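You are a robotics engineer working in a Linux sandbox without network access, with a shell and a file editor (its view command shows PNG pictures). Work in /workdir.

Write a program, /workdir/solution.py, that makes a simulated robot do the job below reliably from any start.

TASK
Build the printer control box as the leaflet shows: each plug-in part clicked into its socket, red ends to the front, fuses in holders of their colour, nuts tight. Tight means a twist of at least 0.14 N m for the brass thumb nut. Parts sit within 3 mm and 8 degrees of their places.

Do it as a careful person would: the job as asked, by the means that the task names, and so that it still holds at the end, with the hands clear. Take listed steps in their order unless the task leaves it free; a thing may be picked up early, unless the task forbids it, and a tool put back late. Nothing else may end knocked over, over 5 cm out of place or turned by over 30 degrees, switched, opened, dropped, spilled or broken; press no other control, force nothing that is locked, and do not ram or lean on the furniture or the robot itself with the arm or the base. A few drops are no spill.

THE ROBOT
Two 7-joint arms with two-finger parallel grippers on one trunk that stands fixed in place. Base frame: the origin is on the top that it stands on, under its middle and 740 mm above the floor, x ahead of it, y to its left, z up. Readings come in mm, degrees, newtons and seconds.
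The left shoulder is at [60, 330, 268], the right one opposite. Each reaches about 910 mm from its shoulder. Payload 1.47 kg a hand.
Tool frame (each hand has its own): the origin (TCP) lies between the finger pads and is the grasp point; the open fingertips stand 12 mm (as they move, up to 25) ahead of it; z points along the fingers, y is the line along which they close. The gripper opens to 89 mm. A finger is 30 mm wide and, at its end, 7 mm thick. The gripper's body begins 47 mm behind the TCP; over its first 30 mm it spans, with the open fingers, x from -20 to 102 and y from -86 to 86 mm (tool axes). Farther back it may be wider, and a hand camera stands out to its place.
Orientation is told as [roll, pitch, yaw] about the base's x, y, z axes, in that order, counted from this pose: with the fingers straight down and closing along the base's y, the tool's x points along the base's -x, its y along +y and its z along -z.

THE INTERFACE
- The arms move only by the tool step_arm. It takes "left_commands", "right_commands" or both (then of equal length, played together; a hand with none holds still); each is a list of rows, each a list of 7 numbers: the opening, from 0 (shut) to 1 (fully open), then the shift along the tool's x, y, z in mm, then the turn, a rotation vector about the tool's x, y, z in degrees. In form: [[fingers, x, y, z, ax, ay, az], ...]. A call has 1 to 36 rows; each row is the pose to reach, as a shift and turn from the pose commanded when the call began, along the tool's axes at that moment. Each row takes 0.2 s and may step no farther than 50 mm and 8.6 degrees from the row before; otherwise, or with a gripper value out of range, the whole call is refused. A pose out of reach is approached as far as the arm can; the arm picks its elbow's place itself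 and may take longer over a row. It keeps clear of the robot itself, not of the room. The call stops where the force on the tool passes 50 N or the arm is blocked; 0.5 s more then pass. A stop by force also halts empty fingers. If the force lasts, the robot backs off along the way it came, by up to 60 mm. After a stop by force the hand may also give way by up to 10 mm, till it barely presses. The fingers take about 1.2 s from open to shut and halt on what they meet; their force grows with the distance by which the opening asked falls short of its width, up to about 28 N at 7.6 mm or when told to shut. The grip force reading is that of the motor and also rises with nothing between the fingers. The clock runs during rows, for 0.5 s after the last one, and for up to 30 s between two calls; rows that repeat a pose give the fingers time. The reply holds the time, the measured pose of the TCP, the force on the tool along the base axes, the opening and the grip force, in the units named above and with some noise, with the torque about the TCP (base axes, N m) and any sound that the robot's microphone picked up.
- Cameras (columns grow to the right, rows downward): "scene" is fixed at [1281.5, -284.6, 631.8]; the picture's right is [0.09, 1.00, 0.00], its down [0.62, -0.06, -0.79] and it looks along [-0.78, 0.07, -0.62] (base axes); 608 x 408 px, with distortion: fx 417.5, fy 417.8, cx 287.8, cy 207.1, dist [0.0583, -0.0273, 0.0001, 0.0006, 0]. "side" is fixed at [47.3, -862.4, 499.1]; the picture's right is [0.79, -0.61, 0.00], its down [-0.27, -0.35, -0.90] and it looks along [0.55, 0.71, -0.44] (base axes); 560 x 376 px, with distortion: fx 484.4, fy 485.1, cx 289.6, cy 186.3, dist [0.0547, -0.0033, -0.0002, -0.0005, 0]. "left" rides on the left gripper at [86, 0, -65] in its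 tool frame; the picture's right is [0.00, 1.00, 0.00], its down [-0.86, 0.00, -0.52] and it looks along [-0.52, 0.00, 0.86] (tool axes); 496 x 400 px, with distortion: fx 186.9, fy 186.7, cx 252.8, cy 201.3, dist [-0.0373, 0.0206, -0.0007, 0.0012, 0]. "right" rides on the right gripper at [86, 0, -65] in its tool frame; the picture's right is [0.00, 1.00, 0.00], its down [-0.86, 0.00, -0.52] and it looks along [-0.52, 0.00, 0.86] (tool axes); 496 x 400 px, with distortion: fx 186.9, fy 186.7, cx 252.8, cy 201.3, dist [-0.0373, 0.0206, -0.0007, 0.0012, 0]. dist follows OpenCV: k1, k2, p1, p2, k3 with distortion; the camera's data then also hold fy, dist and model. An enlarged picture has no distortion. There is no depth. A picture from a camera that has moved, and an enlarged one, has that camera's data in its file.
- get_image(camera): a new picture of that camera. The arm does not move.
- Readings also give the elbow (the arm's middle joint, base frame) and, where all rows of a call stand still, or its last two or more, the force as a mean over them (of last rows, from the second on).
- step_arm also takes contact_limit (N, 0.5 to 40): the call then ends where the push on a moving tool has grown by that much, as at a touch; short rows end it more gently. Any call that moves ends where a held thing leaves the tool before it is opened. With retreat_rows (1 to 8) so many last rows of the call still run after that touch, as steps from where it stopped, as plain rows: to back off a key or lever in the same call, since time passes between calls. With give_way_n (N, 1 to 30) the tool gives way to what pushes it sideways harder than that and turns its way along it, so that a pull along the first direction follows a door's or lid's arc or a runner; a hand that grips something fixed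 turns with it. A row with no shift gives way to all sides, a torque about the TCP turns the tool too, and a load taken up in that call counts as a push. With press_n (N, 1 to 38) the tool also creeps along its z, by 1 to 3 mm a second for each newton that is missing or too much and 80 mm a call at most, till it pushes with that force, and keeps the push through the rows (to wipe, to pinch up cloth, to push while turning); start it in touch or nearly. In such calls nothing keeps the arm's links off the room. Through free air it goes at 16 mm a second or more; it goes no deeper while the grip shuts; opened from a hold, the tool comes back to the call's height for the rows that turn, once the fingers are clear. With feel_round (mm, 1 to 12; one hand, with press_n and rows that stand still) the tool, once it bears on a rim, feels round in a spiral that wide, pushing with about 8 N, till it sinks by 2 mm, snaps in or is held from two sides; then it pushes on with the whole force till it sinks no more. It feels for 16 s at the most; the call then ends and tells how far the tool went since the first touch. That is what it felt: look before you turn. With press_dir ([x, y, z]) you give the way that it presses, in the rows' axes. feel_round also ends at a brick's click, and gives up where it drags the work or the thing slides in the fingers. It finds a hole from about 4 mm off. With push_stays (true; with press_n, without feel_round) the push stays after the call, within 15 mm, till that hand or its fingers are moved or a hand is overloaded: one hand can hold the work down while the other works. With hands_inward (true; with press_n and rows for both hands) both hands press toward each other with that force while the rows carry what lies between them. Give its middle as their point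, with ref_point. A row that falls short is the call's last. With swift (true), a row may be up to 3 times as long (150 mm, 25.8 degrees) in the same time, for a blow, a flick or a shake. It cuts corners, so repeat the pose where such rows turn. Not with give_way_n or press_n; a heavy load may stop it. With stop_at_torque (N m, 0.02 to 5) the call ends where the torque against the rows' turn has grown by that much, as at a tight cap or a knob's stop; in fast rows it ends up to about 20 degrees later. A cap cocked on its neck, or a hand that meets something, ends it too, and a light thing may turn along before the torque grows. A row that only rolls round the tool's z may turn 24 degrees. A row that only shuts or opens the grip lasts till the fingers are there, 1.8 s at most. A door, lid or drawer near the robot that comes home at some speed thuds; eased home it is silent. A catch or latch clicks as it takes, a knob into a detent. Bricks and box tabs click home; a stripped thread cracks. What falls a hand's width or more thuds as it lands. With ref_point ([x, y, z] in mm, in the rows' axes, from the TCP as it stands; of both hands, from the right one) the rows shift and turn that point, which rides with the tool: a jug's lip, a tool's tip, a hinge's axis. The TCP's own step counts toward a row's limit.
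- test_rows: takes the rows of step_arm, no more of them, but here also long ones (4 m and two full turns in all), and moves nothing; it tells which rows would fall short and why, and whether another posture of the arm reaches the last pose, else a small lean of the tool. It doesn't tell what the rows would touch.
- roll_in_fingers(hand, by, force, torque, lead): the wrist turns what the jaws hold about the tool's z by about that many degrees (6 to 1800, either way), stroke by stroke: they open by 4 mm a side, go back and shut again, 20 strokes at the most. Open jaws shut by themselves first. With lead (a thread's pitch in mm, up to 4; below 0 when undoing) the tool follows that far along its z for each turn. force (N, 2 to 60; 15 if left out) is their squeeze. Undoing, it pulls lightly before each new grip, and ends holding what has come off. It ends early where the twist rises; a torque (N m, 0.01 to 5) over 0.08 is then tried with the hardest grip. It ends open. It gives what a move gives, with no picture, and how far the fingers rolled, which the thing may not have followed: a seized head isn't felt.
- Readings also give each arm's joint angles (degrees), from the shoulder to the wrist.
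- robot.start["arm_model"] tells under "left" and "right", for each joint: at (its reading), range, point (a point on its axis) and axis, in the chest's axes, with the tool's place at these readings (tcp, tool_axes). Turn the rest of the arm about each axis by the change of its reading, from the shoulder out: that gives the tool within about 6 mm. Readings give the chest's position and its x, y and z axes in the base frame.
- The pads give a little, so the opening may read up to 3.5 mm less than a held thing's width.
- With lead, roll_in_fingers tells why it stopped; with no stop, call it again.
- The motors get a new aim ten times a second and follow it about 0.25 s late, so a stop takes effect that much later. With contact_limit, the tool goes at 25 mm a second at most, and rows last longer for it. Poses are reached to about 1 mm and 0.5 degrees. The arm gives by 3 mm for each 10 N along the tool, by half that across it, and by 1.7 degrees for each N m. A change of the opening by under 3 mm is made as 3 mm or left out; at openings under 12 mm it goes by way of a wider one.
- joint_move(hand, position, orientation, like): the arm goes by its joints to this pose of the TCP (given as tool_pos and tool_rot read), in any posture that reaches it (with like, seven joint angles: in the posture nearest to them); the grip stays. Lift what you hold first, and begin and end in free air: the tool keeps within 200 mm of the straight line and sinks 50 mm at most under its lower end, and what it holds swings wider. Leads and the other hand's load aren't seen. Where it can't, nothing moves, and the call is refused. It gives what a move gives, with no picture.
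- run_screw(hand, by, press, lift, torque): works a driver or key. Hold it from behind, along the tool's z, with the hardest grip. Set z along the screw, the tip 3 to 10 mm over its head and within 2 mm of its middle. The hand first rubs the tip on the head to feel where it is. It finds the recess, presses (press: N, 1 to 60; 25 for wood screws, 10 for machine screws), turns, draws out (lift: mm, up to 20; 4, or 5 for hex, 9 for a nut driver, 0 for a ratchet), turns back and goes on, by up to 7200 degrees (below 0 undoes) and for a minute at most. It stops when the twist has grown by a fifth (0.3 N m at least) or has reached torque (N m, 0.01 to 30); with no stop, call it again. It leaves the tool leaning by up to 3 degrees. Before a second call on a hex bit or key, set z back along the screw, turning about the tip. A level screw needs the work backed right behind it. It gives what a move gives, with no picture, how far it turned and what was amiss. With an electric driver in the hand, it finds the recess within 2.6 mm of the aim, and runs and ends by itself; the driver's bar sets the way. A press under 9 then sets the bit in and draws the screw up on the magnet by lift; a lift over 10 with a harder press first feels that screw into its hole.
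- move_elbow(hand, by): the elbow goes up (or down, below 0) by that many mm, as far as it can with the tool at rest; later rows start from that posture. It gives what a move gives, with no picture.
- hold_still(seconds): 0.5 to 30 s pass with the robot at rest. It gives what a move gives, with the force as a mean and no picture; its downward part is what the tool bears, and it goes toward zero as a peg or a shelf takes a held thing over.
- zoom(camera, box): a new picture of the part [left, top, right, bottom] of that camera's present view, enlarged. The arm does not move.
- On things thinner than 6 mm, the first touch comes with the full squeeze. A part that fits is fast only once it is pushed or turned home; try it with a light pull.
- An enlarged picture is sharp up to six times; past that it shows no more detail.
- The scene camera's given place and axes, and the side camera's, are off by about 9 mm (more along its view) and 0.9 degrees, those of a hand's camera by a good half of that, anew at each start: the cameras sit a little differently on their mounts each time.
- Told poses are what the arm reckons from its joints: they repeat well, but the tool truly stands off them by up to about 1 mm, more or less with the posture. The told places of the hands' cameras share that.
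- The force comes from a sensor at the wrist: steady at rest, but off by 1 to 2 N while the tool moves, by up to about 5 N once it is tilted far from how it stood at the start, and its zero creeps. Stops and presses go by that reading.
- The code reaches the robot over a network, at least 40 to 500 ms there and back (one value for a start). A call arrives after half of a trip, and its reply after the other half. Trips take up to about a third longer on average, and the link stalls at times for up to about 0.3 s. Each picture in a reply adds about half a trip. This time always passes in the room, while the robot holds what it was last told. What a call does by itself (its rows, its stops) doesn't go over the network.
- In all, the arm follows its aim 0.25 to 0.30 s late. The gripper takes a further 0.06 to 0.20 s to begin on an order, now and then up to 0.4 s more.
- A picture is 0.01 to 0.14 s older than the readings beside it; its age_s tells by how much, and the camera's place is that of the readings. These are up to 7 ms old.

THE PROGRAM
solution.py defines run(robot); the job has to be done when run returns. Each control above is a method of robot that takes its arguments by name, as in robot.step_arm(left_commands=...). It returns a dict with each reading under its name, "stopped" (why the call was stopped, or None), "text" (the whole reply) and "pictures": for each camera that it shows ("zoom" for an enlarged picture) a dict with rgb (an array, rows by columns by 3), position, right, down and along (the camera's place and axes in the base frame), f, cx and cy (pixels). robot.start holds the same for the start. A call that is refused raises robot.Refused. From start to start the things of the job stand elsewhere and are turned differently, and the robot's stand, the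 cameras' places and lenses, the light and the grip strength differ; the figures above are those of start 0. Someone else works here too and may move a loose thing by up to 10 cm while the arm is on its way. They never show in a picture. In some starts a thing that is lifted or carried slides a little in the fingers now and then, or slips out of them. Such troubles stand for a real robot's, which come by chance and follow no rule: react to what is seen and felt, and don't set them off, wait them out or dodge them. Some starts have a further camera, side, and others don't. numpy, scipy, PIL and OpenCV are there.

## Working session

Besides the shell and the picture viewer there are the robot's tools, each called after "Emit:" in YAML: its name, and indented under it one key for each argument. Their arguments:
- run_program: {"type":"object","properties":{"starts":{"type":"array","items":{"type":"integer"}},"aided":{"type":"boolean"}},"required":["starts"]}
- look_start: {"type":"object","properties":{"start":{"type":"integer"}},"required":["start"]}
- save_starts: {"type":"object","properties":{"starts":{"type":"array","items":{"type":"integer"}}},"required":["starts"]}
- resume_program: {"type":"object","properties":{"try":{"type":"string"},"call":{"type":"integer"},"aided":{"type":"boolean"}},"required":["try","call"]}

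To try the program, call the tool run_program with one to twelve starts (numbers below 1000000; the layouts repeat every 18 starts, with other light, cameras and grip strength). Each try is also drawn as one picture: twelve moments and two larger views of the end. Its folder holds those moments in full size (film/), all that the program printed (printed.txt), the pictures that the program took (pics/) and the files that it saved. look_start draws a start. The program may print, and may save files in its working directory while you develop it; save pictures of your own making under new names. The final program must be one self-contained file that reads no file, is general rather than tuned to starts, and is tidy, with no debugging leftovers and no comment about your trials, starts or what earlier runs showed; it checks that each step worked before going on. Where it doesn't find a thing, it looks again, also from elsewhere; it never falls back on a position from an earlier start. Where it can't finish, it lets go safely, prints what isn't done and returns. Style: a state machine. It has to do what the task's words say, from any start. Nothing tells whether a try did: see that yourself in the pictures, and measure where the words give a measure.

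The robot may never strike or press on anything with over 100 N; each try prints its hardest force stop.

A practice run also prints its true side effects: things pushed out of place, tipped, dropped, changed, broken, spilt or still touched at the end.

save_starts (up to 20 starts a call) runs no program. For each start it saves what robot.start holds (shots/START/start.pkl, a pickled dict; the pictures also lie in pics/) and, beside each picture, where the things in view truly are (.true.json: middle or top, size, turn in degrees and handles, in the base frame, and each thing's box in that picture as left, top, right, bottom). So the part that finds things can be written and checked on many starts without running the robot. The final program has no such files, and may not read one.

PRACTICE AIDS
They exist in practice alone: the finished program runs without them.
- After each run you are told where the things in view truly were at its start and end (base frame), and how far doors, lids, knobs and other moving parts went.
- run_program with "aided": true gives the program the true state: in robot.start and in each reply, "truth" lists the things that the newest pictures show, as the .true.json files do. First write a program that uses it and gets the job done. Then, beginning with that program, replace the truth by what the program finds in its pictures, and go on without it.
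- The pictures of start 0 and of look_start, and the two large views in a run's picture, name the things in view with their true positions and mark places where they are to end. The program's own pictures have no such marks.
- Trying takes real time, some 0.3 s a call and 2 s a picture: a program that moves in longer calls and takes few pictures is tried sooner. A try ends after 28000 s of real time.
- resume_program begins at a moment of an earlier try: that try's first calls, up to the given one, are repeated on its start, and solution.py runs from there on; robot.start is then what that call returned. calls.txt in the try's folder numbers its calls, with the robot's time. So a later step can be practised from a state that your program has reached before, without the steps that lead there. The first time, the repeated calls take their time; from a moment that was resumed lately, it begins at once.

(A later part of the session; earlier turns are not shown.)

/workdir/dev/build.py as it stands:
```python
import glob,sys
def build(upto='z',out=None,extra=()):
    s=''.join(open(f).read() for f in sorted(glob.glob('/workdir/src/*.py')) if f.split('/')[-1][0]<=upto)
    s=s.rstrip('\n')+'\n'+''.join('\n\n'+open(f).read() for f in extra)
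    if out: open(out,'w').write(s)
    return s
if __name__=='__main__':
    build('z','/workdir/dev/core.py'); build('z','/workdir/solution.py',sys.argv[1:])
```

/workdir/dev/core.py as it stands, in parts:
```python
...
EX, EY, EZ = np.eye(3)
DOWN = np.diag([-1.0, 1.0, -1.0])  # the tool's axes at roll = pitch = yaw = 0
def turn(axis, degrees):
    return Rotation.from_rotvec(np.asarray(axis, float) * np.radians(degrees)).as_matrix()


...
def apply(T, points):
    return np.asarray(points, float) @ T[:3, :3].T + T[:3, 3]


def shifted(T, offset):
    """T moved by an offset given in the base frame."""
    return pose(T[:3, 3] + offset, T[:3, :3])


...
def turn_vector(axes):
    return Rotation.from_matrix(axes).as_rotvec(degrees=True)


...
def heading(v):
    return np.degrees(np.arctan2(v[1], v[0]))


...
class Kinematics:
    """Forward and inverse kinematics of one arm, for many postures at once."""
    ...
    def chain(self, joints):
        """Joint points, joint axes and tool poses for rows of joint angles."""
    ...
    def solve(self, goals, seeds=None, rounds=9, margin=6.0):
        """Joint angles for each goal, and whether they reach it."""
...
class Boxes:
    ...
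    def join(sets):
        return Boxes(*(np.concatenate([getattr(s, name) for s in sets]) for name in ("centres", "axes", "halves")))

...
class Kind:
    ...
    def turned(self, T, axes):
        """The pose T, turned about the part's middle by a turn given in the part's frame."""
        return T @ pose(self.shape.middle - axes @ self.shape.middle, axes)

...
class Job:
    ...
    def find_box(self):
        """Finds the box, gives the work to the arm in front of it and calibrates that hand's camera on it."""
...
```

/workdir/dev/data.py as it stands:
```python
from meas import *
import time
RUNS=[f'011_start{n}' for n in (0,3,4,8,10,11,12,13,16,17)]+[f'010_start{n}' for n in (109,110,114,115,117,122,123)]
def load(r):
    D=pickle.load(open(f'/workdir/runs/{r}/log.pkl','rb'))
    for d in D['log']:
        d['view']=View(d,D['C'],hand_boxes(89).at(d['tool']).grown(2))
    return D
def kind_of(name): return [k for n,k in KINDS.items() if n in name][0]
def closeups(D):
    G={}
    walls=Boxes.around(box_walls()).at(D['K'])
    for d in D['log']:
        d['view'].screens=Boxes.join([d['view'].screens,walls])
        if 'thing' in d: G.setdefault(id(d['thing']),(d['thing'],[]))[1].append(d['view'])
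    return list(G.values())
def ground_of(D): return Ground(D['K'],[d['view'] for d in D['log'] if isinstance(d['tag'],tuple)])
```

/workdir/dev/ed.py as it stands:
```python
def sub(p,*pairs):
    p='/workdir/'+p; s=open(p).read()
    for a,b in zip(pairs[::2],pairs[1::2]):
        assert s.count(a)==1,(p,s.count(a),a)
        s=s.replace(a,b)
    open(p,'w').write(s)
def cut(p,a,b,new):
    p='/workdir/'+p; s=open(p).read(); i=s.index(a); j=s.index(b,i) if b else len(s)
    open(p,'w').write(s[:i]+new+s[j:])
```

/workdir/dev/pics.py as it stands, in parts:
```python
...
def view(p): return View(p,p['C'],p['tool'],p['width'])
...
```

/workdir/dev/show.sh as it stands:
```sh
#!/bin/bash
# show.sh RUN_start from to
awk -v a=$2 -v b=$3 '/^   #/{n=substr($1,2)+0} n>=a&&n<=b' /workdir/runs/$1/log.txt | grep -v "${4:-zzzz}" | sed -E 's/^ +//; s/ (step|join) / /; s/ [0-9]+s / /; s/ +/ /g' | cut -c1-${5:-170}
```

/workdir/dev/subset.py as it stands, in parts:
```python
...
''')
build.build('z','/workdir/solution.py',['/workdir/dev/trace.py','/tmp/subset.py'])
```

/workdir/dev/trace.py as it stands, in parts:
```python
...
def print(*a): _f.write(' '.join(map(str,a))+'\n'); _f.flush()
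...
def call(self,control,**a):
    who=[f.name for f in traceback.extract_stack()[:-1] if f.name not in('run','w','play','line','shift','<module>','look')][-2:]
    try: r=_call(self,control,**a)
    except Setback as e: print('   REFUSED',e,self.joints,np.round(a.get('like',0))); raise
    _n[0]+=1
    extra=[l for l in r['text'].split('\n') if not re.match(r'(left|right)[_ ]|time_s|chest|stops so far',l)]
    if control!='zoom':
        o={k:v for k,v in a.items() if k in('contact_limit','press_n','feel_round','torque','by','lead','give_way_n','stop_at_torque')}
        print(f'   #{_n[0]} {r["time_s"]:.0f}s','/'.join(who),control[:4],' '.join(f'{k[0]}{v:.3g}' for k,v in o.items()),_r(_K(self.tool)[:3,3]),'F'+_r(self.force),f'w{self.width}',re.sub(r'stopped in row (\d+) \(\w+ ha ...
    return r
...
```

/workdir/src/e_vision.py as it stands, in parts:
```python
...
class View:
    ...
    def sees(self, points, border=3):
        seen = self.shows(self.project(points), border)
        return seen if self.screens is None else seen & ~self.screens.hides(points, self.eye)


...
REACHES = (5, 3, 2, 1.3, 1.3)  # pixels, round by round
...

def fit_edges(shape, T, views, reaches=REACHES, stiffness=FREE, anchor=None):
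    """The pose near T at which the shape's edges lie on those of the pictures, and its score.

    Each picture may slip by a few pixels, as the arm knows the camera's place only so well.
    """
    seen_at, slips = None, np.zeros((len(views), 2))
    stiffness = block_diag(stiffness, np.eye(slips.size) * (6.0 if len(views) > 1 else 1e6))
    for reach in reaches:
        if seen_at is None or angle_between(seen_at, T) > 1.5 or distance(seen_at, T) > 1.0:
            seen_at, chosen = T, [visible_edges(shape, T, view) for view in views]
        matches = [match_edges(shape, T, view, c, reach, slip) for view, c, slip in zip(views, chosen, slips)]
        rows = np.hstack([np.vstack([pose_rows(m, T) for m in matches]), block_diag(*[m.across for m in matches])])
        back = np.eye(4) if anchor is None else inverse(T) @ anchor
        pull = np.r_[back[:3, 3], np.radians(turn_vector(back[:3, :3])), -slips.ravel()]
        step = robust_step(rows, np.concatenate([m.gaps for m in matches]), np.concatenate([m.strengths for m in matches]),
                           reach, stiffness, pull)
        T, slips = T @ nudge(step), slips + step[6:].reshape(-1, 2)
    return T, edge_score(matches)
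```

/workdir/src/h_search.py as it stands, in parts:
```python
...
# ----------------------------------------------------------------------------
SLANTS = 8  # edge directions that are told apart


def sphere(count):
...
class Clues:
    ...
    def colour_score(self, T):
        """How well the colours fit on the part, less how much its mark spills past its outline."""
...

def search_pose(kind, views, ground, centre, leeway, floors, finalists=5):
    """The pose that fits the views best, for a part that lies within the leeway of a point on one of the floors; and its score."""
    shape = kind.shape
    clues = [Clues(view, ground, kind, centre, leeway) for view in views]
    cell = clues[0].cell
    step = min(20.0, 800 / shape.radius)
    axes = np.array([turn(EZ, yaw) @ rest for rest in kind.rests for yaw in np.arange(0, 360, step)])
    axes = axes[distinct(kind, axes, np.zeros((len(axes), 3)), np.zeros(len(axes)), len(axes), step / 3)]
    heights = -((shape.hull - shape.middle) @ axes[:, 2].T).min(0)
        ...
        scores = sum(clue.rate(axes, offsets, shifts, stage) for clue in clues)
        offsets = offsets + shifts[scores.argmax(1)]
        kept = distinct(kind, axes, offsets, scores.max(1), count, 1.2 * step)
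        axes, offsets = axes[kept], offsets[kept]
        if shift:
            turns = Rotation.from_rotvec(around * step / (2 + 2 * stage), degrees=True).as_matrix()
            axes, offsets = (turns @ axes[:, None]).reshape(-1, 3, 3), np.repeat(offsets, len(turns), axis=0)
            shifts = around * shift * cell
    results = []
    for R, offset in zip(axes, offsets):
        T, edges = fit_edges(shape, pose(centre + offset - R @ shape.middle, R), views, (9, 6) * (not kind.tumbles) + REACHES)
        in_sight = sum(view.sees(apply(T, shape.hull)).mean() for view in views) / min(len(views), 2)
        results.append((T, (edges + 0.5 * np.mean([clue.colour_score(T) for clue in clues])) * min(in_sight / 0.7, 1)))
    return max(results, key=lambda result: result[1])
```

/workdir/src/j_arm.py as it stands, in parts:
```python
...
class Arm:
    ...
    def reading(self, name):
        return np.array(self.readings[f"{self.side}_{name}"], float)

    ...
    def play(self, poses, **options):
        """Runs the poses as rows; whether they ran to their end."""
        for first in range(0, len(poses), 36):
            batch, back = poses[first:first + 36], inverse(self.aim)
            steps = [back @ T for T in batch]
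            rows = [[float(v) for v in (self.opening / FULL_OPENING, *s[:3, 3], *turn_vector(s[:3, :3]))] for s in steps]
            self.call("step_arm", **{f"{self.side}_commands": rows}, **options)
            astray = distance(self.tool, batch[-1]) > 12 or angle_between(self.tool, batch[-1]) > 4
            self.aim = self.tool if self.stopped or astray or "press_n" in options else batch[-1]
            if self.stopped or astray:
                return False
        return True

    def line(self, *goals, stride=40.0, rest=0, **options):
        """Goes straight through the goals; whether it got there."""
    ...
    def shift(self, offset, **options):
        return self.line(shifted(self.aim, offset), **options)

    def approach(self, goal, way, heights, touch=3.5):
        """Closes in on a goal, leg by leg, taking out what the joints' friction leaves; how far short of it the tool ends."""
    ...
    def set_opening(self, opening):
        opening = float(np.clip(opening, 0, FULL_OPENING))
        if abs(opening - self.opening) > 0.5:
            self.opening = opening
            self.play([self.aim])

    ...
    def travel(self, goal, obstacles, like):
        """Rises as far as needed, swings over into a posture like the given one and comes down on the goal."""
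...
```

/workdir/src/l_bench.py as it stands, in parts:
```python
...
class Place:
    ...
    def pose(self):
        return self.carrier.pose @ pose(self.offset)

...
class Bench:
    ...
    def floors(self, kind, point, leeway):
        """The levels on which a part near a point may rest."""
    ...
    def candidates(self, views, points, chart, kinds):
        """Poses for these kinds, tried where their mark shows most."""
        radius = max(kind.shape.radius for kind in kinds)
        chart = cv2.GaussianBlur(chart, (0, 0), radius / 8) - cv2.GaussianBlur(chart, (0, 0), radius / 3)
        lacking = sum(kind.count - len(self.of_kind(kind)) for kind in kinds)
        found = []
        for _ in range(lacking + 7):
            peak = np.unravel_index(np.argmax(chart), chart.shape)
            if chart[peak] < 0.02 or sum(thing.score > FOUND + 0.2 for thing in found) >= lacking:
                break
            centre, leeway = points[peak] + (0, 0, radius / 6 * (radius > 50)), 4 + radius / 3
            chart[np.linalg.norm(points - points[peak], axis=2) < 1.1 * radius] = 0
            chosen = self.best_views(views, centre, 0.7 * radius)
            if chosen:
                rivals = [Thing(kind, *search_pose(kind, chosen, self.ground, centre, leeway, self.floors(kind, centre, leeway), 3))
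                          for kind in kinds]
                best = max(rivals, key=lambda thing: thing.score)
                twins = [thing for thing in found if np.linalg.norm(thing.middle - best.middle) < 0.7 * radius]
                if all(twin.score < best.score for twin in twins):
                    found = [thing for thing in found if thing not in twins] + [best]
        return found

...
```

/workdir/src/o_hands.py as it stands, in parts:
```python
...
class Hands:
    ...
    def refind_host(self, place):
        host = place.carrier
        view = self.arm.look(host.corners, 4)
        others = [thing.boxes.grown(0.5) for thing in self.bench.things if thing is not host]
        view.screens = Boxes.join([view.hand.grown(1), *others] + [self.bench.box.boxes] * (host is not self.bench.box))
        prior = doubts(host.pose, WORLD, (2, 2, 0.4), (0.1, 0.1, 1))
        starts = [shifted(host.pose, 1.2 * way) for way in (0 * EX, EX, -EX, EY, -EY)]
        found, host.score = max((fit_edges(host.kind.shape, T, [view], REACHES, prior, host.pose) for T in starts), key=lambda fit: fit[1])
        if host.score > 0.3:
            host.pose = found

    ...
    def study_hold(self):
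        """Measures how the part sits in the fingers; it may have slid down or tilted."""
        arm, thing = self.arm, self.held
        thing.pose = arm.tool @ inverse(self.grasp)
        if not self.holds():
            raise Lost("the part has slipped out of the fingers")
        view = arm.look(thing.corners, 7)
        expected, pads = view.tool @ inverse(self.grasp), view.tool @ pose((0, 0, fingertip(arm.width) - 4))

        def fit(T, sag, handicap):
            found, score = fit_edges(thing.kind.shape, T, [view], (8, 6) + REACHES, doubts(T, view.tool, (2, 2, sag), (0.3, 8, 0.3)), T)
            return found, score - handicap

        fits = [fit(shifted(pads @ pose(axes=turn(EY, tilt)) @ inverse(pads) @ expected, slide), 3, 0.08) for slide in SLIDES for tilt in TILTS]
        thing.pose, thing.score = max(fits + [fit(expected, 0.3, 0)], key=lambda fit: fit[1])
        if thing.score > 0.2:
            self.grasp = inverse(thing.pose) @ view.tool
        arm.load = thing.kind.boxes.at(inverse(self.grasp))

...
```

```bash
cd /workdir && PYTHONPATH=dev python3 - <<'E'
from ed import *
cut('src/h_search.py','    results = []\n    for R, offset',None,'''
    def refine(T):
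        T, edges = fit_edges(shape, T, views, (9, 6) * (not kind.tumbles) + REACHES)
        in_sight = sum(view.sees(apply(T, shape.hull)).mean() for view in views) / min(len(views), 2)
        return T, (edges + 0.5 * np.mean([clue.colour_score(T) for clue in clues])) * min(in_sight / 0.7, 1)

    best = best_fit(refine(pose(centre + offset - R @ shape.middle, R)) for R, offset in zip(axes, offsets))
    return best_fit([best] + [refine(kind.turned(best[0], flip)) for flip in flips])


''')
sub('src/h_search.py','floors, finalists=5):','floors, finalists=5, flips=FLIPS):','SLANTS = 8  # edge directions that are told apart\n','SLANTS = 8  # edge directions that are told apart\nFLIPS = [turn(axis, 180) for axis in (EX, EY, EZ)]  # turns that leave a part looking much the same\n')
sub('src/e_vision.py','''def fit_edges(''','''def best_fit(fits):
    return max(fits, key=lambda fit: fit[1])


def fit_edges(''')
sub('src/l_bench.py','self.floors(kind, centre, leeway), 3))','self.floors(kind, centre, leeway), 3, ()))')
sub('src/o_hands.py','max((fit_edges(host.kind.shape, T, [view], REACHES, prior, host.pose) for T in starts), key=lambda fit: fit[1])','best_fit(fit_edges(host.kind.shape, T, [view], REACHES, prior, host.pose) for T in starts)',
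'max(fits + [fit(expected, 0.3, 0)], key=lambda fit: fit[1])','best_fit(fits + [fit(expected, 0.3, 0)])')
E
dev/show.sh 022_start4 812 950 'swing_to|travel|pic|grip/|lift|rise|reach/|go_to|verify/' 120
```

```text
#813 reach/set_opening (183.2 -66.1 70.8) F(-0.3 0.0 0.0) w15.5 
#814 travel/swing_to (185.0 -64.3 69.2) F(-0.2 -0.1 0.0) w15.5 
pic 227 refind
refind True 0.97 d(-0.2 0.3 0.0)(0.0 -0.1 0.2) (184.8 -64.8 -0.2) t0 y0 err(-0.0 -0.8 0.1) tt0
#816 grip/approach c3.5 (185.1 -64.7 46.5) F(-0.5 0.2 -0.2) w15.5 
#817 grip/approach c3.5 (184.9 -64.4 40.3) F(-0.3 -0.1 0.0) w15.5 
#818 grip/approach c3.5 (185.2 -64.3 37.3) F(-0.5 -0.1 0.1) w15.5 
#819 grip/set_opening (185.1 -64.3 37.3) F(-0.5 -0.1 0.1) w5.6 
#820 grip/lift (184.8 -64.4 43.8) F(-0.5 -0.2 -0.1) w5.6 
#821 lift/rise (185.4 -64.5 76.0) F(-0.3 0.1 -0.4) w5.3 
pic 228 study_hold
study_hold 0.54 d(tool)(-0.3 0.4 -0.0)(0.0 0.2 -0.0) w5.3 err(0.0 -0.9 0.5) tt1
#823 carry/travel (176.8 -65.5 125.6) F(-0.3 0.2 -0.4) w5.3 
#824 travel/swing_to (47.2 -30.1 125.3) F(-0.3 -0.1 -0.1) w5.3 
#825 carry/travel (47.1 -29.7 67.8) F(-0.3 -0.1 0.5) w5.3 
pic 229 study_hold
study_hold 0.53 d(tool)(-0.1 0.0 -0.0)(0.0 -0.3 0.0) w5.3 err(0.2 -0.4 0.5) tt0
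pic 230 refind_host
refind_host 0.59 d(0.1 0.4 -0.0)(-0.0 -0.0 0.1) (-0.8 1.2 10.1) t0 y0 err(0.0 -0.5 0.2) tt0
#828 insert/approach c3.5 (47.3 -29.7 61.8) F(-0.5 -0.1 0.1) w5.3 
#829 insert/approach c3.5 (47.6 -29.7 57.5) F(-0.3 -0.1 0.0) w5.3 
#830 insert/approach c3.5 (48.3 -29.6 55.8) F(-0.2 -0.1 0.4) w5.3 TOUCH5
#831 insert/press p3.5 (46.9 -29.1 55.1) F(-0.9 -1.3 4.6) w5.3 
#832 insert/press g1.5 p9.5 (46.9 -29.1 54.7) F(-1.2 -1.1 8.8) w5.3 
#833 insert/press p4.5 (46.7 -29.3 54.9) F(-0.5 -0.4 5.8) w5.3 
#834 insert/press g1.5 p14.5 (46.7 -29.2 53.4) F(-0.7 -0.1 12.3) w5.3 
#835 insert/press g1.5 p19.5 (46.7 -29.3 52.7) F(-1.8 0.1 18.5) w5.3 
insert True calls 9 off(-0.3 0.9 3.5)
#836 push/press g1.5 p10.5 (46.6 -29.3 52.7) F(0.5 0.3 10.3) w5.3 
#837 push/press g1.5 p20.5 (46.6 -29.3 52.4) F(-1.2 -0.5 19.4) w5.3 
#838 push/press g1.5 p1.5 (46.1 -29.6 52.4) F(1.0 0.6 3.3) w5.6 
#839 let_go/set_opening (45.6 -30.4 50.9) F(-0.3 -0.1 0.0) w12.1 
#840 seat/rise (44.6 -30.7 82.6) F(-0.2 -0.1 0.1) w12.1 
#841 push_home/set_opening (44.8 -30.6 82.4) F(-0.2 -0.1 0.1) w0.0 
#842 push_home/approach c3.5 (45.5 -30.6 69.2) F(-0.3 0.0 0.1) w0.0 
#843 push_home/approach c3.5 (45.4 -30.5 63.5) F(-0.4 -0.1 0.2) w0.0 
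#844 push_home/approach c3.5 (46.2 -29.9 59.7) F(-0.2 -0.1 0.8) w0.0 TOUCH5
#845 push/press g1.5 p22.1 (52.2 -29.8 59.0) F(-0.8 -0.9 22.2) w0.0 
#846 push/press g1.5 p30.1 (58.0 -30.0 56.9) F(-2.9 -1.3 33.3) w0.0 
#847 push/press g1.5 p38 (58.0 -29.8 56.7) F(-0.8 -1.1 37.9) w0.0 
#848 push/press g1.5 p1.1 (50.7 -30.0 60.6) F(1.1 0.7 3.8) w0.0 
#849 push_home/rise (49.6 -31.2 89.8) F(-0.3 -0.1 0.0) w0.0 
#850 verify/set_opening (49.7 -31.3 89.6) F(-0.3 -0.1 -0.1) w44.0 
pic 231 refind
refind False 0.25 d(0.0 0.0 0.0)(0.0 0.0 0.0) (47.2 -29.7 11.7) t0 y0 err(-1.5 -0.2 -4.0) tt10
yellow fuse: the part is not seen on its seat
#852 recover/rise (49.1 -31.4 121.9) F(-0.1 0.0 0.2) w44.0 
== yellow fuse call 852 t 1525 cpu 81
#853 travel/swing_to (47.4 -30.5 100.0) F(-0.2 0.0 0.0) w44.0 
#854 go_to_any/set_opening (47.7 -30.0 99.9) F(-0.2 0.0 -0.1) w88.7 
pic 232 close_views
#856 travel/swing_to (48.9 -28.1 81.9) F(-0.3 0.0 0.0) w88.7 
pic 233 close_views
inspect 0.69 (46.8 -30.1 16.7) t10 y-0 err(-0.1 -0.6 0.8) tt10
plan w6 open16 15/10 c11.4 -> yellow fuse
#858 reach/set_opening (48.0 -28.5 82.0) F(-0.2 0.0 -0.2) w15.5 
#859 reach/travel (47.9 -28.4 115.9) F(-0.2 -0.2 -0.1) w15.5 
#860 travel/swing_to (60.7 -19.4 115.8) F(-0.1 0.0 -0.2) w15.5 
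#861 reach/travel (60.9 -18.7 91.7) F(-0.3 -0.1 0.1) w15.5 
pic 234 refind
refind True 0.88 d(-0.1 -0.0 -0.0)(0.0 -0.0 0.1) (46.7 -30.1 16.7) t10 y0 err(-0.2 -0.6 0.8) tt10
#863 grip/approach c3.5 (55.4 -19.3 65.6) F(-0.1 0.0 -0.1) w15.5 
#864 grip/approach c3.5 (55.5 -19.0 62.3) F(-0.3 0.0 -0.1) w15.5 
#865 grip/approach c3.5 (54.2 -19.9 59.9) F(-0.2 0.0 -0.1) w15.5 
#866 grip/set_opening (54.0 -19.8 59.9) F(-0.5 0.0 0.1) w5.6 
#867 grip/lift (55.1 -19.5 65.2) F(-1.0 -0.1 -1.2) w5.6 
#868 lift/rise (61.2 -19.6 97.6) F(-0.2 0.0 -0.3) w5.6 
pic 235 study_hold
study_hold 0.36 d(tool)(0.0 0.3 0.0)(0.0 0.0 0.0) w5.6 err(0.5 -0.8 0.4) tt9
#870 carry/travel (61.5 -19.3 122.5) F(-0.2 0.0 -0.3) w5.6 
#871 travel/swing_to (47.1 -40.3 122.1) F(-0.1 0.2 -0.1) w5.6 
#872 carry/travel (47.4 -40.1 73.8) F(0.0 0.0 0.0) w5.6 
pic 236 study_hold
study_hold 0.45 d(tool)(0.0 0.2 0.0)(-0.0 -0.0 -0.0) w5.6 err(0.9 -0.2 0.2) tt2
pic 237 refind_host
refind_host 0.58 d(1.1 -1.1 0.0)(0.0 0.0 0.2) (0.3 0.1 10.1) t0 y0 err(0.0 -0.7 0.2) tt0
#875 insert/approach c3.5 (47.6 -41.4 68.2) F(0.0 0.1 -0.2) w5.6 
#876 insert/approach c3.5 (47.9 -40.6 63.6) F(-0.1 -0.4 0.4) w5.3 
#877 insert/approach c3.5 (48.0 -40.6 62.5) F(-0.4 0.0 0.4) w5.3 TOUCH5
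#878 insert/press p3 (48.0 -40.6 62.2) F(-0.9 0.7 4.4) w5.3 
#879 insert/press g1.5 p9 (48.6 -40.8 61.4) F(-2.3 -0.1 9.2) w5.3 
#880 insert/press p4 (46.8 -40.8 61.5) F(-0.7 1.4 5.8) w5.6 
#881 insert/press g1.5 p14 (48.7 -40.8 60.3) F(-0.5 0.1 12.8) w5.6 
#882 insert/press g1.5 p19 (49.7 -40.9 58.2) F(-1.6 -0.5 18.3) w5.6 
insert True calls 9 off(-0.2 1.8 2.7)
#883 push/press g1.5 p10 (48.0 -40.7 58.4) F(1.8 0.8 8.8) w5.6 
#884 push/press g1.5 p20 (49.3 -40.9 57.9) F(-0.2 -0.6 19.6) w5.6 
#885 push/press g1.5 p1 (46.6 -41.0 58.1) F(-0.5 1.2 3.2) w5.6 
#886 let_go/set_opening (46.8 -42.5 57.1) F(-0.2 0.1 0.0) w16.1 
#887 seat/rise (46.7 -42.1 89.5) F(0.4 0.4 -0.2) w16.1 
#888 push_home/set_opening (46.5 -41.5 89.2) F(-0.1 0.2 -0.2) w0.0 
#889 push_home/approach c3.5 (47.6 -31.6 69.8) F(-0.3 0.2 -0.1) w0.0 
#890 push_home/approach c3.5 (47.5 -30.4 63.2) F(-0.2 0.1 0.0) w0.0 
#891 push_home/approach c3.5 (47.6 -30.9 59.8) F(-0.7 0.1 0.7) w0.0 TOUCH6
#892 push/press g1.5 p21.8 (54.3 -30.6 58.4) F(0.7 -0.9 21.2) w0.0 
#893 push/press g1.5 p29.8 (58.1 -30.8 56.8) F(-0.1 -0.6 29.6) w0.0 
#894 push/press g1.5 p37.8 (57.9 -30.7 56.6) F(0.0 -0.4 36.1) w0.0 
#895 push/press g1.5 p1 (50.9 -30.8 60.8) F(0.3 1.3 4.0) w0.0 
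#896 push_home/rise (49.5 -32.2 90.5) F(-0.2 0.3 -0.3) w0.0 
#897 verify/set_opening (49.2 -32.1 90.1) F(-0.3 0.3 -0.3) w44.3 
pic 238 refind
refind False 0.42 d(0.0 0.0 0.0)(0.0 0.0 0.0) (48.4 -30.7 11.7) t0 y-180 err(0.7 -1.1 -4.0) tt8
yellow fuse: the part is not seen on its seat
#899 recover/rise (48.9 -31.8 122.1) F(-0.2 0.2 -0.2) w44.3 
== yellow fuse call 899 t 1618 cpu 83
#900 travel/swing_to (48.0 -30.2 100.0) F(-0.2 0.3 -0.1) w44.3 
#901 go_to_any/set_opening (47.9 -30.3 99.8) F(-0.2 0.2 -0.2) w88.7 
pic 239 close_views
#903 travel/swing_to (47.3 -32.0 81.8) F(-0.4 0.1 -0.2) w88.7 
pic 240 close_views
inspect 0.97 (46.9 -30.2 16.4) t9 y-0 err(0.7 -0.6 0.6) tt8
plan w6 open16 17/15 c11.4 -> yellow fuse
#905 reach/set_opening (47.3 -32.0 81.6) F(-0.4 0.1 -0.1) w15.2 
#906 reach/travel (46.8 -31.6 107.2) F(-0.5 0.0 -0.4) w15.2 
#907 travel/swing_to (56.6 -55.7 106.6) F(-0.5 0.0 -0.3) w15.2 
#908 reach/travel (56.7 -55.8 81.1) F(-0.4 0.2 -0.2) w15.2 
pic 241 refind
refind True 0.70 d(-0.1 -0.1 -0.0)(-0.0 -0.0 0.1) (46.8 -30.3 16.4) t9 y-0 err(0.5 -0.6 0.6) tt8
#910 grip/approach c3.5 (54.0 -56.6 65.6) F(-0.4 0.2 0.0) w15.2 
#911 grip/approach c3.5 (52.3 -55.9 52.7) F(-0.3 0.2 -0.1) w15.2 
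#912 grip/approach c3.5 (51.4 -56.6 49.6) F(-0.4 0.2 -0.2) w15.2 
#913 grip/set_opening (51.4 -56.6 49.8) F(-0.6 0.2 0.0) w5.6 
#914 grip/lift (52.6 -56.2 55.5) F(-1.7 0.1 -1.3) w5.6 
#915 lift/rise (57.0 -56.7 87.1) F(-0.3 0.3 -0.4) w5.3 
pic 242 study_hold
study_hold 0.66 d(tool)(-0.3 0.4 -0.0)(0.0 0.4 -0.0) w5.3 err(0.2 0.0 0.2) tt8
#917 travel/swing_to (48.1 -56.9 87.0) F(-0.5 0.3 -0.6) w5.3 
#918 carry/travel (47.8 -56.7 64.3) F(-0.2 0.1 -0.3) w5.3 
pic 243 study_hold
study_hold 0.65 d(tool)(-0.0 0.0 0.0)(0.0 -0.1 -0.0) w5.3 err(0.9 -0.8 0.3) tt0
pic 244 refind_host
refind_host 0.61 d(0.3 -0.1 -0.1)(-0.0 -0.0 0.2) (0.6 -0.0 10.1) t0 y0 err(0.4 -0.8 0.1) tt0
#921 insert/approach c3.5 (48.2 -56.8 57.7) F(-0.5 0.3 -0.2) w5.3 
#922 insert/approach c3.5 (48.4 -56.7 54.3) F(-0.4 0.3 -0.3) w5.3 
#923 insert/approach c3.5 (49.0 -56.3 52.7) F(-0.2 0.1 0.3) w5.3 TOUCH5
#924 insert/press p2.7 (48.3 -56.2 52.0) F(-1.7 0.3 3.4) w5.3 
#925 insert/press g1.5 p8.7 (48.8 -56.5 50.8) F(-2.7 0.7 9.1) w5.3 
#926 insert/press g1.5 p13.7 (49.0 -57.9 48.7) F(-2.5 -0.8 12.2) w5.6 
insert True calls 7 off(-0.4 0.3 3.4)
#927 push/press g1.5 p9.7 (48.7 -57.9 48.7) F(0.0 -0.5 9.4) w5.6 
#928 push/press g1.5 p19.7 (49.0 -59.3 46.0) F(-2.5 -0.1 18.9) w5.6 
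#929 push/press g1.5 p1 (46.7 -59.0 46.7) F(1.9 -1.1 1.9) w5.6 
#930 let_go/set_opening (45.7 -58.4 45.7) F(-0.3 0.3 -0.3) w16.1 
#931 seat/rise (45.6 -58.5 78.0) F(-0.4 0.1 -0.4) w16.1 
#932 push_home/set_opening (45.7 -58.6 78.2) F(-0.4 0.1 -0.4) w0.0 
#933 push_home/approach c3.5 (46.0 -33.2 68.4) F(-0.2 0.1 -0.3) w0.0 
#934 push_home/approach c3.5 (47.1 -32.8 61.3) F(0.0 0.2 0.2) w0.0 
#935 push_home/approach c3.5 (47.4 -32.8 61.6) F(0.0 0.1 0.3) w0.0 TOUCH3
#936 push/press g1.5 p21.6 (53.4 -31.5 59.4) F(-2.6 -0.1 22.5) w0.0 
#937 push/press g1.5 p29.6 (53.7 -31.3 58.8) F(-0.5 0.1 27.8) w0.0 
#938 push/press g1.5 p37.6 (54.3 -30.8 58.0) F(-0.3 -0.1 37.6) w0.0 
#939 push/press g1.5 p1 (44.5 -31.7 57.4) F(0.5 0.5 1.5) w0.0 heard: snap
#940 push_home/rise (43.8 -32.4 88.4) F(-0.2 0.1 -0.4) w0.0 
#941 verify/set_opening (43.8 -32.4 88.0) F(-0.2 0.2 -0.4) w44.0 
pic 245 refind
refind False 0.17 d(0.0 0.0 0.0)(0.0 0.0 0.0) (48.8 -30.6 11.7) t0 y0 err(3.0 0.1 -1.1) tt7
== red fuse call 942 t 1701 cpu 84
#943 go_to_any/travel (44.0 -32.2 112.4) F(-0.2 0.2 -0.3) w44.0 
#944 travel/swing_to (136.9 -67.0 113.9) F(-0.3 0.2 -0.2) w44.0 
#945 go_to_any/travel (136.3 -67.3 70.2) F(-0.3 0.2 -0.1) w44.0 
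#946 go_to_any/set_opening (136.2 -67.3 70.3) F(-0.3 0.2 -0.2) w88.7 
pic 246 close_views
#948 travel/swing_to (135.2 -65.6 88.2) F(-0.2 0.2 -0.2) w88.7 
pic 247 close_views
inspect 0.88 (135.2 -65.3 0.3) t0 y0 err(0.5 -1.4 0.5) tt0
plan w6 open16 0/0 c1.8 -> red fuse
#950 reach/set_opening (135.2 -65.6 88.6) F(-0.2 0.2 -0.2) w14.9 
```

```bash
cd /workdir && sed -i 's/grep -v "/grep -Ev "/' dev/show.sh && PYTHONPATH=dev python3 - <<'E'
from ed import *
sub('dev/trace.py','    _n[0]+=1\n','    _n[0]+=1\n    if _n[0]>1700: raise RuntimeError("call cap")\n')
E
cat > /tmp/x.py <<'E'
def experiment(job):
    job.find_box(); arm,B=job.arm,job.bench; rec=[]
    for x,yaw,lean in ((-45,0,0),(45,90,0),(0,-80,20)):
        goal=B.kit@pose((x,0,28),turn(EZ,yaw+(180 if B.kit[0,0]<0 else 0))@turn(EY,lean)@DOWN)
        arm.set_opening(0)
        arm.travel(shifted(goal,60*EZ),Boxes.join([B.floor,B.fixtures]),arm.kinematics.solve(goal)[0][0])
        arm.approach(goal,EZ,(15,-10)); arm.line(arm.aim,rest=2); f0=arm.idle_force
        for d in ((0,0,0),(0,0,-5),(0,0,-5),(-2,0,0),(-2,0,-5),(0,1.5,0),(0,-3,0)):
            arm.shift(np.array(d,float),stride=2.5,rest=3)
            rec.append((arm.aim,arm.tool,arm.joints,arm.force-f0,arm.reading('torque')))
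        arm.shift(70*EZ,stride=10)
    pickle.dump((rec,{k:v for k,v in job.robot.start.items() if k!='pictures'},arm.side),open('rec.pkl','wb'))
E
sed -i 's/astray = distance(self.tool, batch\[-1\]) > 12/astray = distance(self.tool, batch[-1]) > 22/' src/j_arm.py && python3 dev/build.py dev/trace.py /tmp/x.py; sed -i 's/batch\[-1\]) > 22/batch[-1]) > 12/' src/j_arm.py
```

```text
(no output)
```

Emit:
run_program:
  starts: [0,2]

```text
start 0: the program ran to its end; ended at 122 s after 50 calls; force stops 0; side effects: none; picture: runs/023_start0/film.png
truly, at the start (base frame, mm): green mainboard middle [332.0, -96.0, 31.0], turned -2.0 degrees; cable grommet middle [464.0, -117.0, 23.0], turned 2.0 degrees; cable grommet middle [496.0, -316.0, 23.0], turned 134.0 degrees; control box lid middle [782.0, -116.0, 33.0], turned -2.0 degrees; stepper driver middle [198.0, -90.0, 19.0], turned 69.0 degrees; stepper driver middle [262.0, -249.0, 19.0], turned 11.0 degrees; stepper driver middle [260.0, -345.0, 7.0], turned 137.0 degrees; stepper driver middle [562.0, -306.0, 19.0], turned 90.0 degrees; stepper driver middle [390.0, -199.0, 23.0], turned -2.0 degrees; terminal block middle [175.0, -200.0, 18.0], turned -14.0 degrees; terminal block middle [353.0, -320.0, 18.0], turned -44.0 degrees; terminal block middle [360.0, -201.0, 18.0], turned 61.0 degrees; red fuse middle [665.0, -281.0, 22.0], turned -2.0 degrees; yellow fuse middle [715.0, -283.0, 22.0], turned -2.0 degrees; wifi module middle [748.0, -332.0, 21.0], turned 45.0 degrees; blue relay middle [914.0, -277.0, 9.0], turned -97.0 degrees
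truly, at the end (base frame, mm): green mainboard middle [333.0, -96.0, 31.0], turned -2.0 degrees; cable grommet middle [464.0, -117.0, 23.0], turned 2.0 degrees; cable grommet middle [496.0, -316.0, 23.0], turned 134.0 degrees; control box lid middle [782.0, -116.0, 33.0], turned -2.0 degrees; stepper driver middle [199.0, -90.0, 19.0], turned 69.0 degrees; stepper driver middle [263.0, -248.0, 19.0], turned 11.0 degrees; stepper driver middle [260.0, -345.0, 7.0], turned 137.0 degrees; stepper driver middle [563.0, -306.0, 19.0], turned 90.0 degrees; stepper driver middle [390.0, -199.0, 23.0], turned -2.0 degrees; terminal block middle [176.0, -200.0, 18.0], turned -14.0 degrees; terminal block middle [354.0, -320.0, 18.0], turned -44.0 degrees; terminal block middle [360.0, -201.0, 18.0], turned 61.0 degrees; red fuse middle [665.0, -281.0, 22.0], turned -2.0 degrees; yellow fuse middle [715.0, -283.0, 22.0], turned -2.0 degrees; wifi module middle [748.0, -332.0, 21.0], turned 45.0 degrees; blue relay middle [914.0, -277.0, 9.0], turned -97.0 degrees

start 2: the program ran to its end; ended at 93 s after 50 calls; force stops 0; side effects: none; picture: runs/023_start2/film.png
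truly, at the start (base frame, mm): green mainboard middle [737.0, 224.0, 27.0], turned -169.0 degrees; cable grommet middle [606.0, 214.0, 19.0], turned 3.0 degrees; cable grommet middle [614.0, 120.0, 2.0], turned -8.0 degrees; control box lid middle [295.0, 138.0, 30.0], turned -169.0 degrees; stepper driver middle [888.0, 353.0, 10.0], turned 16.0 degrees; stepper driver middle [739.0, 323.0, 16.0], turned 126.0 degrees; stepper driver middle [717.0, 438.0, 16.0], turned 42.0 degrees; stepper driver middle [687.0, 336.0, 16.0], turned -117.0 degrees; stepper driver middle [570.0, 380.0, 16.0], turned 86.0 degrees; terminal block middle [848.0, 452.0, 14.0], turned -174.0 degrees; terminal block middle [649.0, 428.0, 14.0], turned 68.0 degrees; terminal block middle [504.0, 380.0, 14.0], turned 144.0 degrees; red fuse middle [371.0, 326.0, 18.0], turned -169.0 degrees; yellow fuse middle [322.0, 316.0, 18.0], turned -169.0 degrees; wifi module middle [177.0, 346.0, 17.0], turned 123.0 degrees; blue relay middle [183.0, 209.0, 16.0], turned -142.0 degrees
truly, at the end (base frame, mm): green mainboard middle [738.0, 224.0, 27.0], turned -169.0 degrees; cable grommet middle [606.0, 214.0, 19.0], turned 3.0 degrees; cable grommet middle [614.0, 120.0, 2.0], turned -8.0 degrees; control box lid middle [296.0, 138.0, 30.0], turned -169.0 degrees; stepper driver middle [889.0, 353.0, 10.0], turned 16.0 degrees; stepper driver middle [739.0, 323.0, 16.0], turned 126.0 degrees; stepper driver middle [717.0, 438.0, 16.0], turned 42.0 degrees; stepper driver middle [688.0, 336.0, 16.0], turned -117.0 degrees; stepper driver middle [571.0, 380.0, 16.0], turned 86.0 degrees; terminal block middle [849.0, 452.0, 14.0], turned -174.0 degrees; terminal block middle [650.0, 428.0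, 14.0], turned 68.0 degrees; terminal block middle [504.0, 380.0, 14.0], turned 144.0 degrees; red fuse middle [371.0, 326.0, 18.0], turned -169.0 degrees; yellow fuse middle [322.0, 316.0, 18.0], turned -169.0 degrees; wifi module middle [177.0, 346.0, 17.0], turned 123.0 degrees; blue relay middle [183.0, 208.0, 16.0], turned -142.0 degrees
```

```bash
cd /workdir/dev && cat > k1.py <<'E'
from data import *
np.set_printoptions(precision=2,suppress=True,linewidth=200)
for run in ('023_start0','023_start2'):
    rec,start,side=pickle.load(open(f'/workdir/runs/{run}/rec.pkl','rb')); kin=Kinematics(start,side); A=[];b=[]
    for i,(aim,tool,q,F,M) in enumerate(rec):
        P,ax,T=(v[0] for v in kin.chain(q)); J=np.hstack([np.cross(ax,T[:3,3]-P),ax])
        tw=np.r_[tool[:3,3]-aim[:3,3],np.radians(turn_vector(tool[:3,:3]@aim[:3,:3].T))]; tau=J@np.r_[F,M*1000]
        W=np.array([1,1,1,200,200,200]); A.append(J.T*tau*W[:,None]); b.append(tw*W)
        if i<7 and run[-1]=='0' or i in(11,18): print(q.round(),tw[:3],np.degrees(tw[3:]),F,M)
    A=np.vstack(A);b=np.concatenate(b); c=np.linalg.lstsq(A,b,rcond=None)[0]
    print(run,'deg/Nm',np.degrees(c*1000).round(3).tolist(),'res',(A@c-b).reshape(-1,6).std(0))
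E
python3 k1.py
```

```text
[  16.   14.    0.  134.   -0.   31. -161.] [0. 0. 0.] [0. 0. 0.] [-0.2 -0.3  0. ] [ 0.03 -0.07  0.  ]
[  15.   14.    0.  134.   -0.   32. -161.] [0.3 0.1 4.9] [0. 0. 0.] [-5.8 -1.9 11.8] [0.   0.07 0.01]
[  15.   14.    0.  134.   -0.   32. -161.] [0.3 0.2 9.8] [ 0.   0.1 -0. ] [-11.5  -3.6  23.4] [-0.02  0.18  0.01]
[  15.   14.    0.  134.   -0.   31. -161.] [2.3 0.2 9.8] [ 0.1 -0.   0. ] [-7.  -3.6 21. ] [-0.01  0.22  0.06]
[  15.   14.    0.  134.   -0.   31. -161.] [ 4.3  0.2 14.8] [ 0.1 -0.1  0. ] [-7.9 -5.1 30.4] [-0.06  0.39  0.06]
[  15.   14.    0.  134.   -0.   31. -161.] [ 4.3 -1.3 14.8] [-0.  -0.1 -0. ] [-8.2 -6.6 30.7] [-0.09  0.39  0.09]
[  15.   14.    1.  134.   -0.   31. -162.] [ 4.3  1.6 14.8] [ 0.19 -0.21  0.  ] [-6.9 -2.1 29.4] [ 0.03  0.44 -0.01]
[ 13.  27.   0. 115.  -0.  38. 106.] [ 4.1  0.1 14.9] [-0.12 -0.49 -0.1 ] [-7.4 -2.1 25.5] [-0.15  0.2  -0.02]
[   6.   21.    2.  124.   31.   38. -115.] [ 3.8  0.2 14.8] [-0.15 -0.4   0.06] [-8.3 -1.7 29.4] [-0.25  0.21 -0.03]
023_start0 deg/Nm [0.458, 0.164, -0.258, -0.066, -0.329, 0.709, 3.21] res [0.57 0.59 1.15 0.74 1.29 0.33]
[  9.  11.  -2. 141.   0.  28. -72.] [ 4.   0.  14.8] [-0.   -0.51 -0.1 ] [-7.9  2.2 30.5] [ 0.    0.26 -0.04]
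[ 13.  22.  -1. 121. -21.  49. 139.] [ 3.9  0.  14.7] [-0.2  -0.58  0.03] [-7.5  2.4 30.6] [-0.05  0.12 -0.1 ]
023_start2 deg/Nm [0.229, 0.172, -0.067, -0.078, -0.214, 0.417, 3.343] res [1.01 0.57 1.47 0.44 1.49 0.33]
```

```bash
cd /workdir/dev && cat > k1.py <<'E'
from data import *
np.set_printoptions(precision=2,suppress=True,linewidth=200)
for run in ('023_start0','023_start2'):
    rec,start,side=pickle.load(open(f'/workdir/runs/{run}/rec.pkl','rb')); kin=Kinematics(start,side)
    for g in range(3):
        R=rec[7*g:7*g+7]; D=np.array([(t-a)[:3,3] for a,t,*_ in R]); F=np.array([r[3] for r in R])
        K=np.linalg.lstsq(np.c_[D,np.ones(7)],F,rcond=None)[0][:3].T; d=np.linalg.solve(K,EZ)
        P=kin.chain(R[0][2])[0][0]; out=(R[0][1][:3,3]-kin.shoulder)*(1,1,0); A=turn(EZ,heading(out))
        print(R[0][2].round(),'r',np.linalg.norm(out).round(),'per N',d@A,'k',(d@A)[:2]/d[2],'Kdiag',np.diag(A.T@K@A),'wrist',(P[4]-R[0][1][:3,3])@A)
E
python3 k1.py
```

```text
[  16.   14.    0.  134.   -0.   31. -161.] r 445.0 per N [0.28 0.03 0.58] k [0.49 0.04] Kdiag [2.63 1.44 2.44] wrist [-76.68  -0.16 246.86]
[ 12.  27.   0. 114.   0.  39. 105.] r 531.0 per N [ 0.33 -0.01  0.69] k [ 0.48 -0.02] Kdiag [2.53 1.19 2.03] wrist [-77.07  -0.72 246.63]
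[   6.   21.    2.  124.   31.   39. -115.] r 488.0 per N [ 0.33 -0.07  0.64] k [ 0.51 -0.1 ] Kdiag [2.35 1.27 2.33] wrist [-75.74 -45.49 242.85]
[   2.   23.    2.  122.   -1.   35. -164.] r 500.0 per N [ 0.3  -0.    0.65] k [ 0.45 -0.01] Kdiag [2.82 1.68 2.2 ] wrist [-76.02   1.09 247.15]
[  9.  11.  -2. 141.   0.  29. -72.] r 414.0 per N [0.3  0.02 0.58] k [0.52 0.03] Kdiag [2.35 1.37 2.47] wrist [-75.95  -1.6  246.97]
[ 13.  23.  -1. 120. -21.  50. 139.] r 457.0 per N [ 0.29 -0.06  0.57] k [ 0.51 -0.1 ] Kdiag [2.46 1.03 2.41] wrist [-31.02 -50.07 251.93]
```

```bash
cd /workdir; dev/show.sh 022_start3 1345 1447 'travel|swing|pic|grip/|rise|set_op|push_home/app' 100 | tail -48; dev/show.sh 022_start0 790 865 'travel|swing|pic|grip/|rise|set_op|push_home/app|study|refind|insp' 100
```

```text
inspect 0.95 (91.9 -72.7 2.8) t90 y16 err(-0.3 -0.5 -0.3) tt90
plan w19 open25 0/0 c5.9 -> (35.0 -101.3 2.8) t90 y-133
refind True 0.95 d(0.0 -0.2 0.1)(-0.1 0.1 0.0) (91.9 -72.9 2.8) t90 y23 err(-0.2 -0.7 -0.3) tt90
study_hold 0.62 d(tool)(0.4 -0.1 -0.0)(-0.0 -0.0 0.0) w18.8 err(0.0 -0.7 -0.4) tt90
study_hold 0.59 d(tool)(0.0 0.0 -0.0)(-0.0 0.0 0.0) w18.8 err(0.1 -0.1 -0.2) tt90
#1366 set_down/approach c2.5 (22.0 -124.0 30.0) F(-0.6 0.2 -0.7) w18.8 
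#1367 set_down/approach c2.5 (22.3 -124.0 27.0) F(-0.8 0.4 -0.5) w18.8 TOUCH4
inspect 0.98 (35.2 -101.7 2.8) t90 y121 err(-0.1 0.3 -0.2) tt90
plan w19 open29 75/15 c23.2 -> spare holder
refind True 0.49 d(-0.0 0.2 0.6)(-0.1 0.0 0.0) (34.7 -102.1 2.8) t90 y121 err(-0.6 -0.1 -0.2) tt90
study_hold 0.53 d(tool)(0.9 -0.1 0.0)(0.0 -0.7 0.0) w18.8 err(0.2 -0.4 0.4) tt90
study_hold 0.56 d(tool)(0.1 0.1 0.0)(-0.0 0.1 0.0) w18.8 err(-0.1 0.3 0.7) tt1
refind_host 0.68 d(0.5 0.3 0.0)(-0.0 -0.0 0.3) (0.5 0.3 0.0) t0 y0
#1394 insert/approach c3.5 (117.1 -65.5 45.4) F(-0.6 0.4 -1.1) w18.8 
#1395 insert/approach c3.5 (117.3 -65.1 40.9) F(-0.7 0.6 -0.9) w18.8 
#1396 insert/approach c3.5 (117.3 -65.0 39.1) F(-1.1 0.5 -0.7) w18.8 TOUCH5
#1397 insert/press p2 (116.5 -64.8 34.5) F(-4.9 -0.2 3.4) w18.8 
insert True calls 5 off(0.6 0.2 0.8)
#1398 push/press g1.5 p4 (116.3 -64.8 34.3) F(-0.4 0.1 2.8) w18.8 
#1399 push/press g1.5 p1 (115.5 -64.7 34.5) F(1.4 1.1 1.7) w18.8 
inspect 0.82 (134.6 -64.7 0.1) t0 y-0 err(-0.6 -0.4 -0.0) tt0
plan w6 open16 0/0 c1.9 -> red fuse
refind True 0.74 d(0.1 0.5 0.0)(0.0 0.0 -0.1) (134.7 -64.1 0.1) t0 y-0 err(-0.5 0.2 -0.0) tt0
study_hold 0.43 d(tool)(-0.1 0.0 -0.0)(0.0 -0.2 -0.0) w5.5 err(-1.0 0.8 -0.5) tt2
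study_hold 0.43 d(tool)(-0.0 -0.0 -0.0)(0.0 -0.2 -0.0) w5.5 err(-0.9 0.6 0.1) tt2
refind_host 0.61 d(-0.0 0.3 -0.0)(0.0 0.0 0.1) (-0.9 0.5 10.5) t0 y-0 err(0.1 0.3 0.2) tt0
#1424 insert/approach c3.5 (27.6 -33.4 62.1) F(-0.5 0.9 -0.6) w5.5 
#1425 insert/approach c3.5 (28.2 -33.5 57.9) F(-0.8 0.7 -1.0) w5.5 
#1426 insert/approach c3.5 (28.3 -33.4 56.3) F(-0.6 1.2 -0.5) w5.5 TOUCH5
#1427 insert/press p2.1 (27.7 -33.4 55.7) F(-1.6 1.9 3.7) w5.5 
#1428 insert/press g1.5 p8.1 (28.4 -33.4 55.1) F(-2.9 0.8 8.1) w5.1 
#1429 insert/press p3.1 (27.9 -33.3 55.1) F(-0.9 1.0 4.8) w5.1 
#1430 insert/press g1.5 p13.1 (28.0 -33.3 54.6) F(-1.7 0.3 11.9) w5.1 
#1431 insert/press g1.5 p18.1 (28.1 -33.2 53.1) F(-2.9 0.2 17.5) w5.1 
insert True calls 9 off(-0.4 -0.1 3.4)
#1432 push/press g1.5 p9.1 (28.0 -33.2 53.1) F(-0.1 1.6 10.8) w5.1 
#1433 push/press g1.5 p19.1 (28.0 -33.3 52.8) F(-1.5 0.6 18.1) w5.1 
#1434 push/press g1.5 p1 (27.5 -33.2 53.0) F(1.3 0.8 2.0) w5.1 
#1441 push/press g1.5 p21.2 (33.5 -30.1 58.9) F(-1.0 -0.4 19.8) w0.0 
#1442 push/press g1.5 p29.2 (41.1 -30.6 56.4) F(11.0 -0.2 21.2) w0.0 
#1443 push/press g1.5 p37.2 (44.1 -30.3 54.5) F(1.4 -0.7 36.4) w0.0 
#1444 push/press g1.5 p1 (40.9 -30.4 58.1) F(3.2 1.5 3.8) w0.0 
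refind False -0.03 d(0.0 0.0 0.0)(0.0 0.0 0.0) (28.1 -30.5 12.1) t0 y-0 err(-5.1 0.2 -5.0) tt29
red fuse: the part is not seen on its seat
#791 insert/approach c3.5 (9.8 -32.9 62.7) F(0.1 0.6 -0.5) w11.9 
#792 insert/approach c3.5 (10.3 -33.1 58.0) F(0.1 0.3 -0.2) w11.9 
#793 insert/approach c3.5 (10.5 -32.8 55.7) F(-0.4 0.3 -0.3) w11.9 TOUCH5
#794 insert/press p2.2 (9.0 -32.9 52.2) F(-0.1 0.5 4.0) w11.9 
insert True calls 5 off(0.9 0.0 1.9)
#795 push/press g1.5 p9.2 (9.8 -32.6 52.1) F(-1.3 -0.2 9.2) w11.9 
#796 push/press g1.5 p19.2 (9.6 -33.2 51.0) F(-1.3 0.3 18.4) w11.9 heard: snap
#797 push/press g1.5 p1 (8.9 -33.4 51.0) F(0.5 0.8 2.2) w11.9 
== yellow fuse call 801 t 1493 cpu 76
plan w6 open16 0/0 c2.5 -> yellow fuse
#822 insert/approach c3.5 (46.7 -30.7 61.5) F(0.0 0.4 -0.9) w5.3 
#823 insert/approach c3.5 (47.0 -29.5 57.9) F(0.3 0.7 -0.7) w5.3 
#824 insert/approach c3.5 (47.2 -29.9 55.7) F(0.2 0.4 -0.2) w5.3 TOUCH6
#825 insert/press p3 (47.1 -30.0 55.2) F(0.1 0.9 4.1) w5.3 
#826 insert/press g1.5 p9 (47.2 -30.1 53.8) F(-1.5 0.5 8.8) w5.3 
#827 insert/press g1.5 p14 (47.2 -30.1 52.4) F(-0.6 -0.1 12.4) w5.3 
insert True calls 7 off(-0.1 -0.2 3.4)
#828 push/press g1.5 p10 (47.1 -30.1 52.4) F(0.6 0.0 10.4) w5.3 
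#829 push/press g1.5 p20 (47.2 -29.9 49.3) F(-1.8 1.3 18.9) w5.3 heard: snap
#830 push/press g1.5 p1 (46.5 -30.8 49.6) F(-0.5 0.2 4.0) w5.3 
== red fuse call 834 t 1558 cpu 77
plan w6 open16 0/0 c1.8 -> red fuse
#859 insert/approach c3.5 (27.7 -34.6 61.4) F(0.1 0.6 -0.7) w5.3 
#860 insert/approach c3.5 (27.7 -34.6 58.3) F(0.0 0.4 -0.6) w5.3 
#861 insert/approach c3.5 (28.1 -34.7 56.2) F(0.0 0.3 -0.1) w5.3 TOUCH5
#862 insert/press p2.2 (27.9 -34.6 55.8) F(0.9 -0.3 2.6) w5.3 
#863 insert/press g1.5 p8.2 (28.1 -34.9 55.1) F(-0.5 0.2 7.3) w5.3 
#864 insert/press p3.2 (27.8 -34.9 55.1) F(0.2 -0.3 4.4) w5.3 
#865 insert/press g1.5 p13.2 (27.6 -34.8 53.7) F(-1.4 0.0 12.2) w5.3 
```

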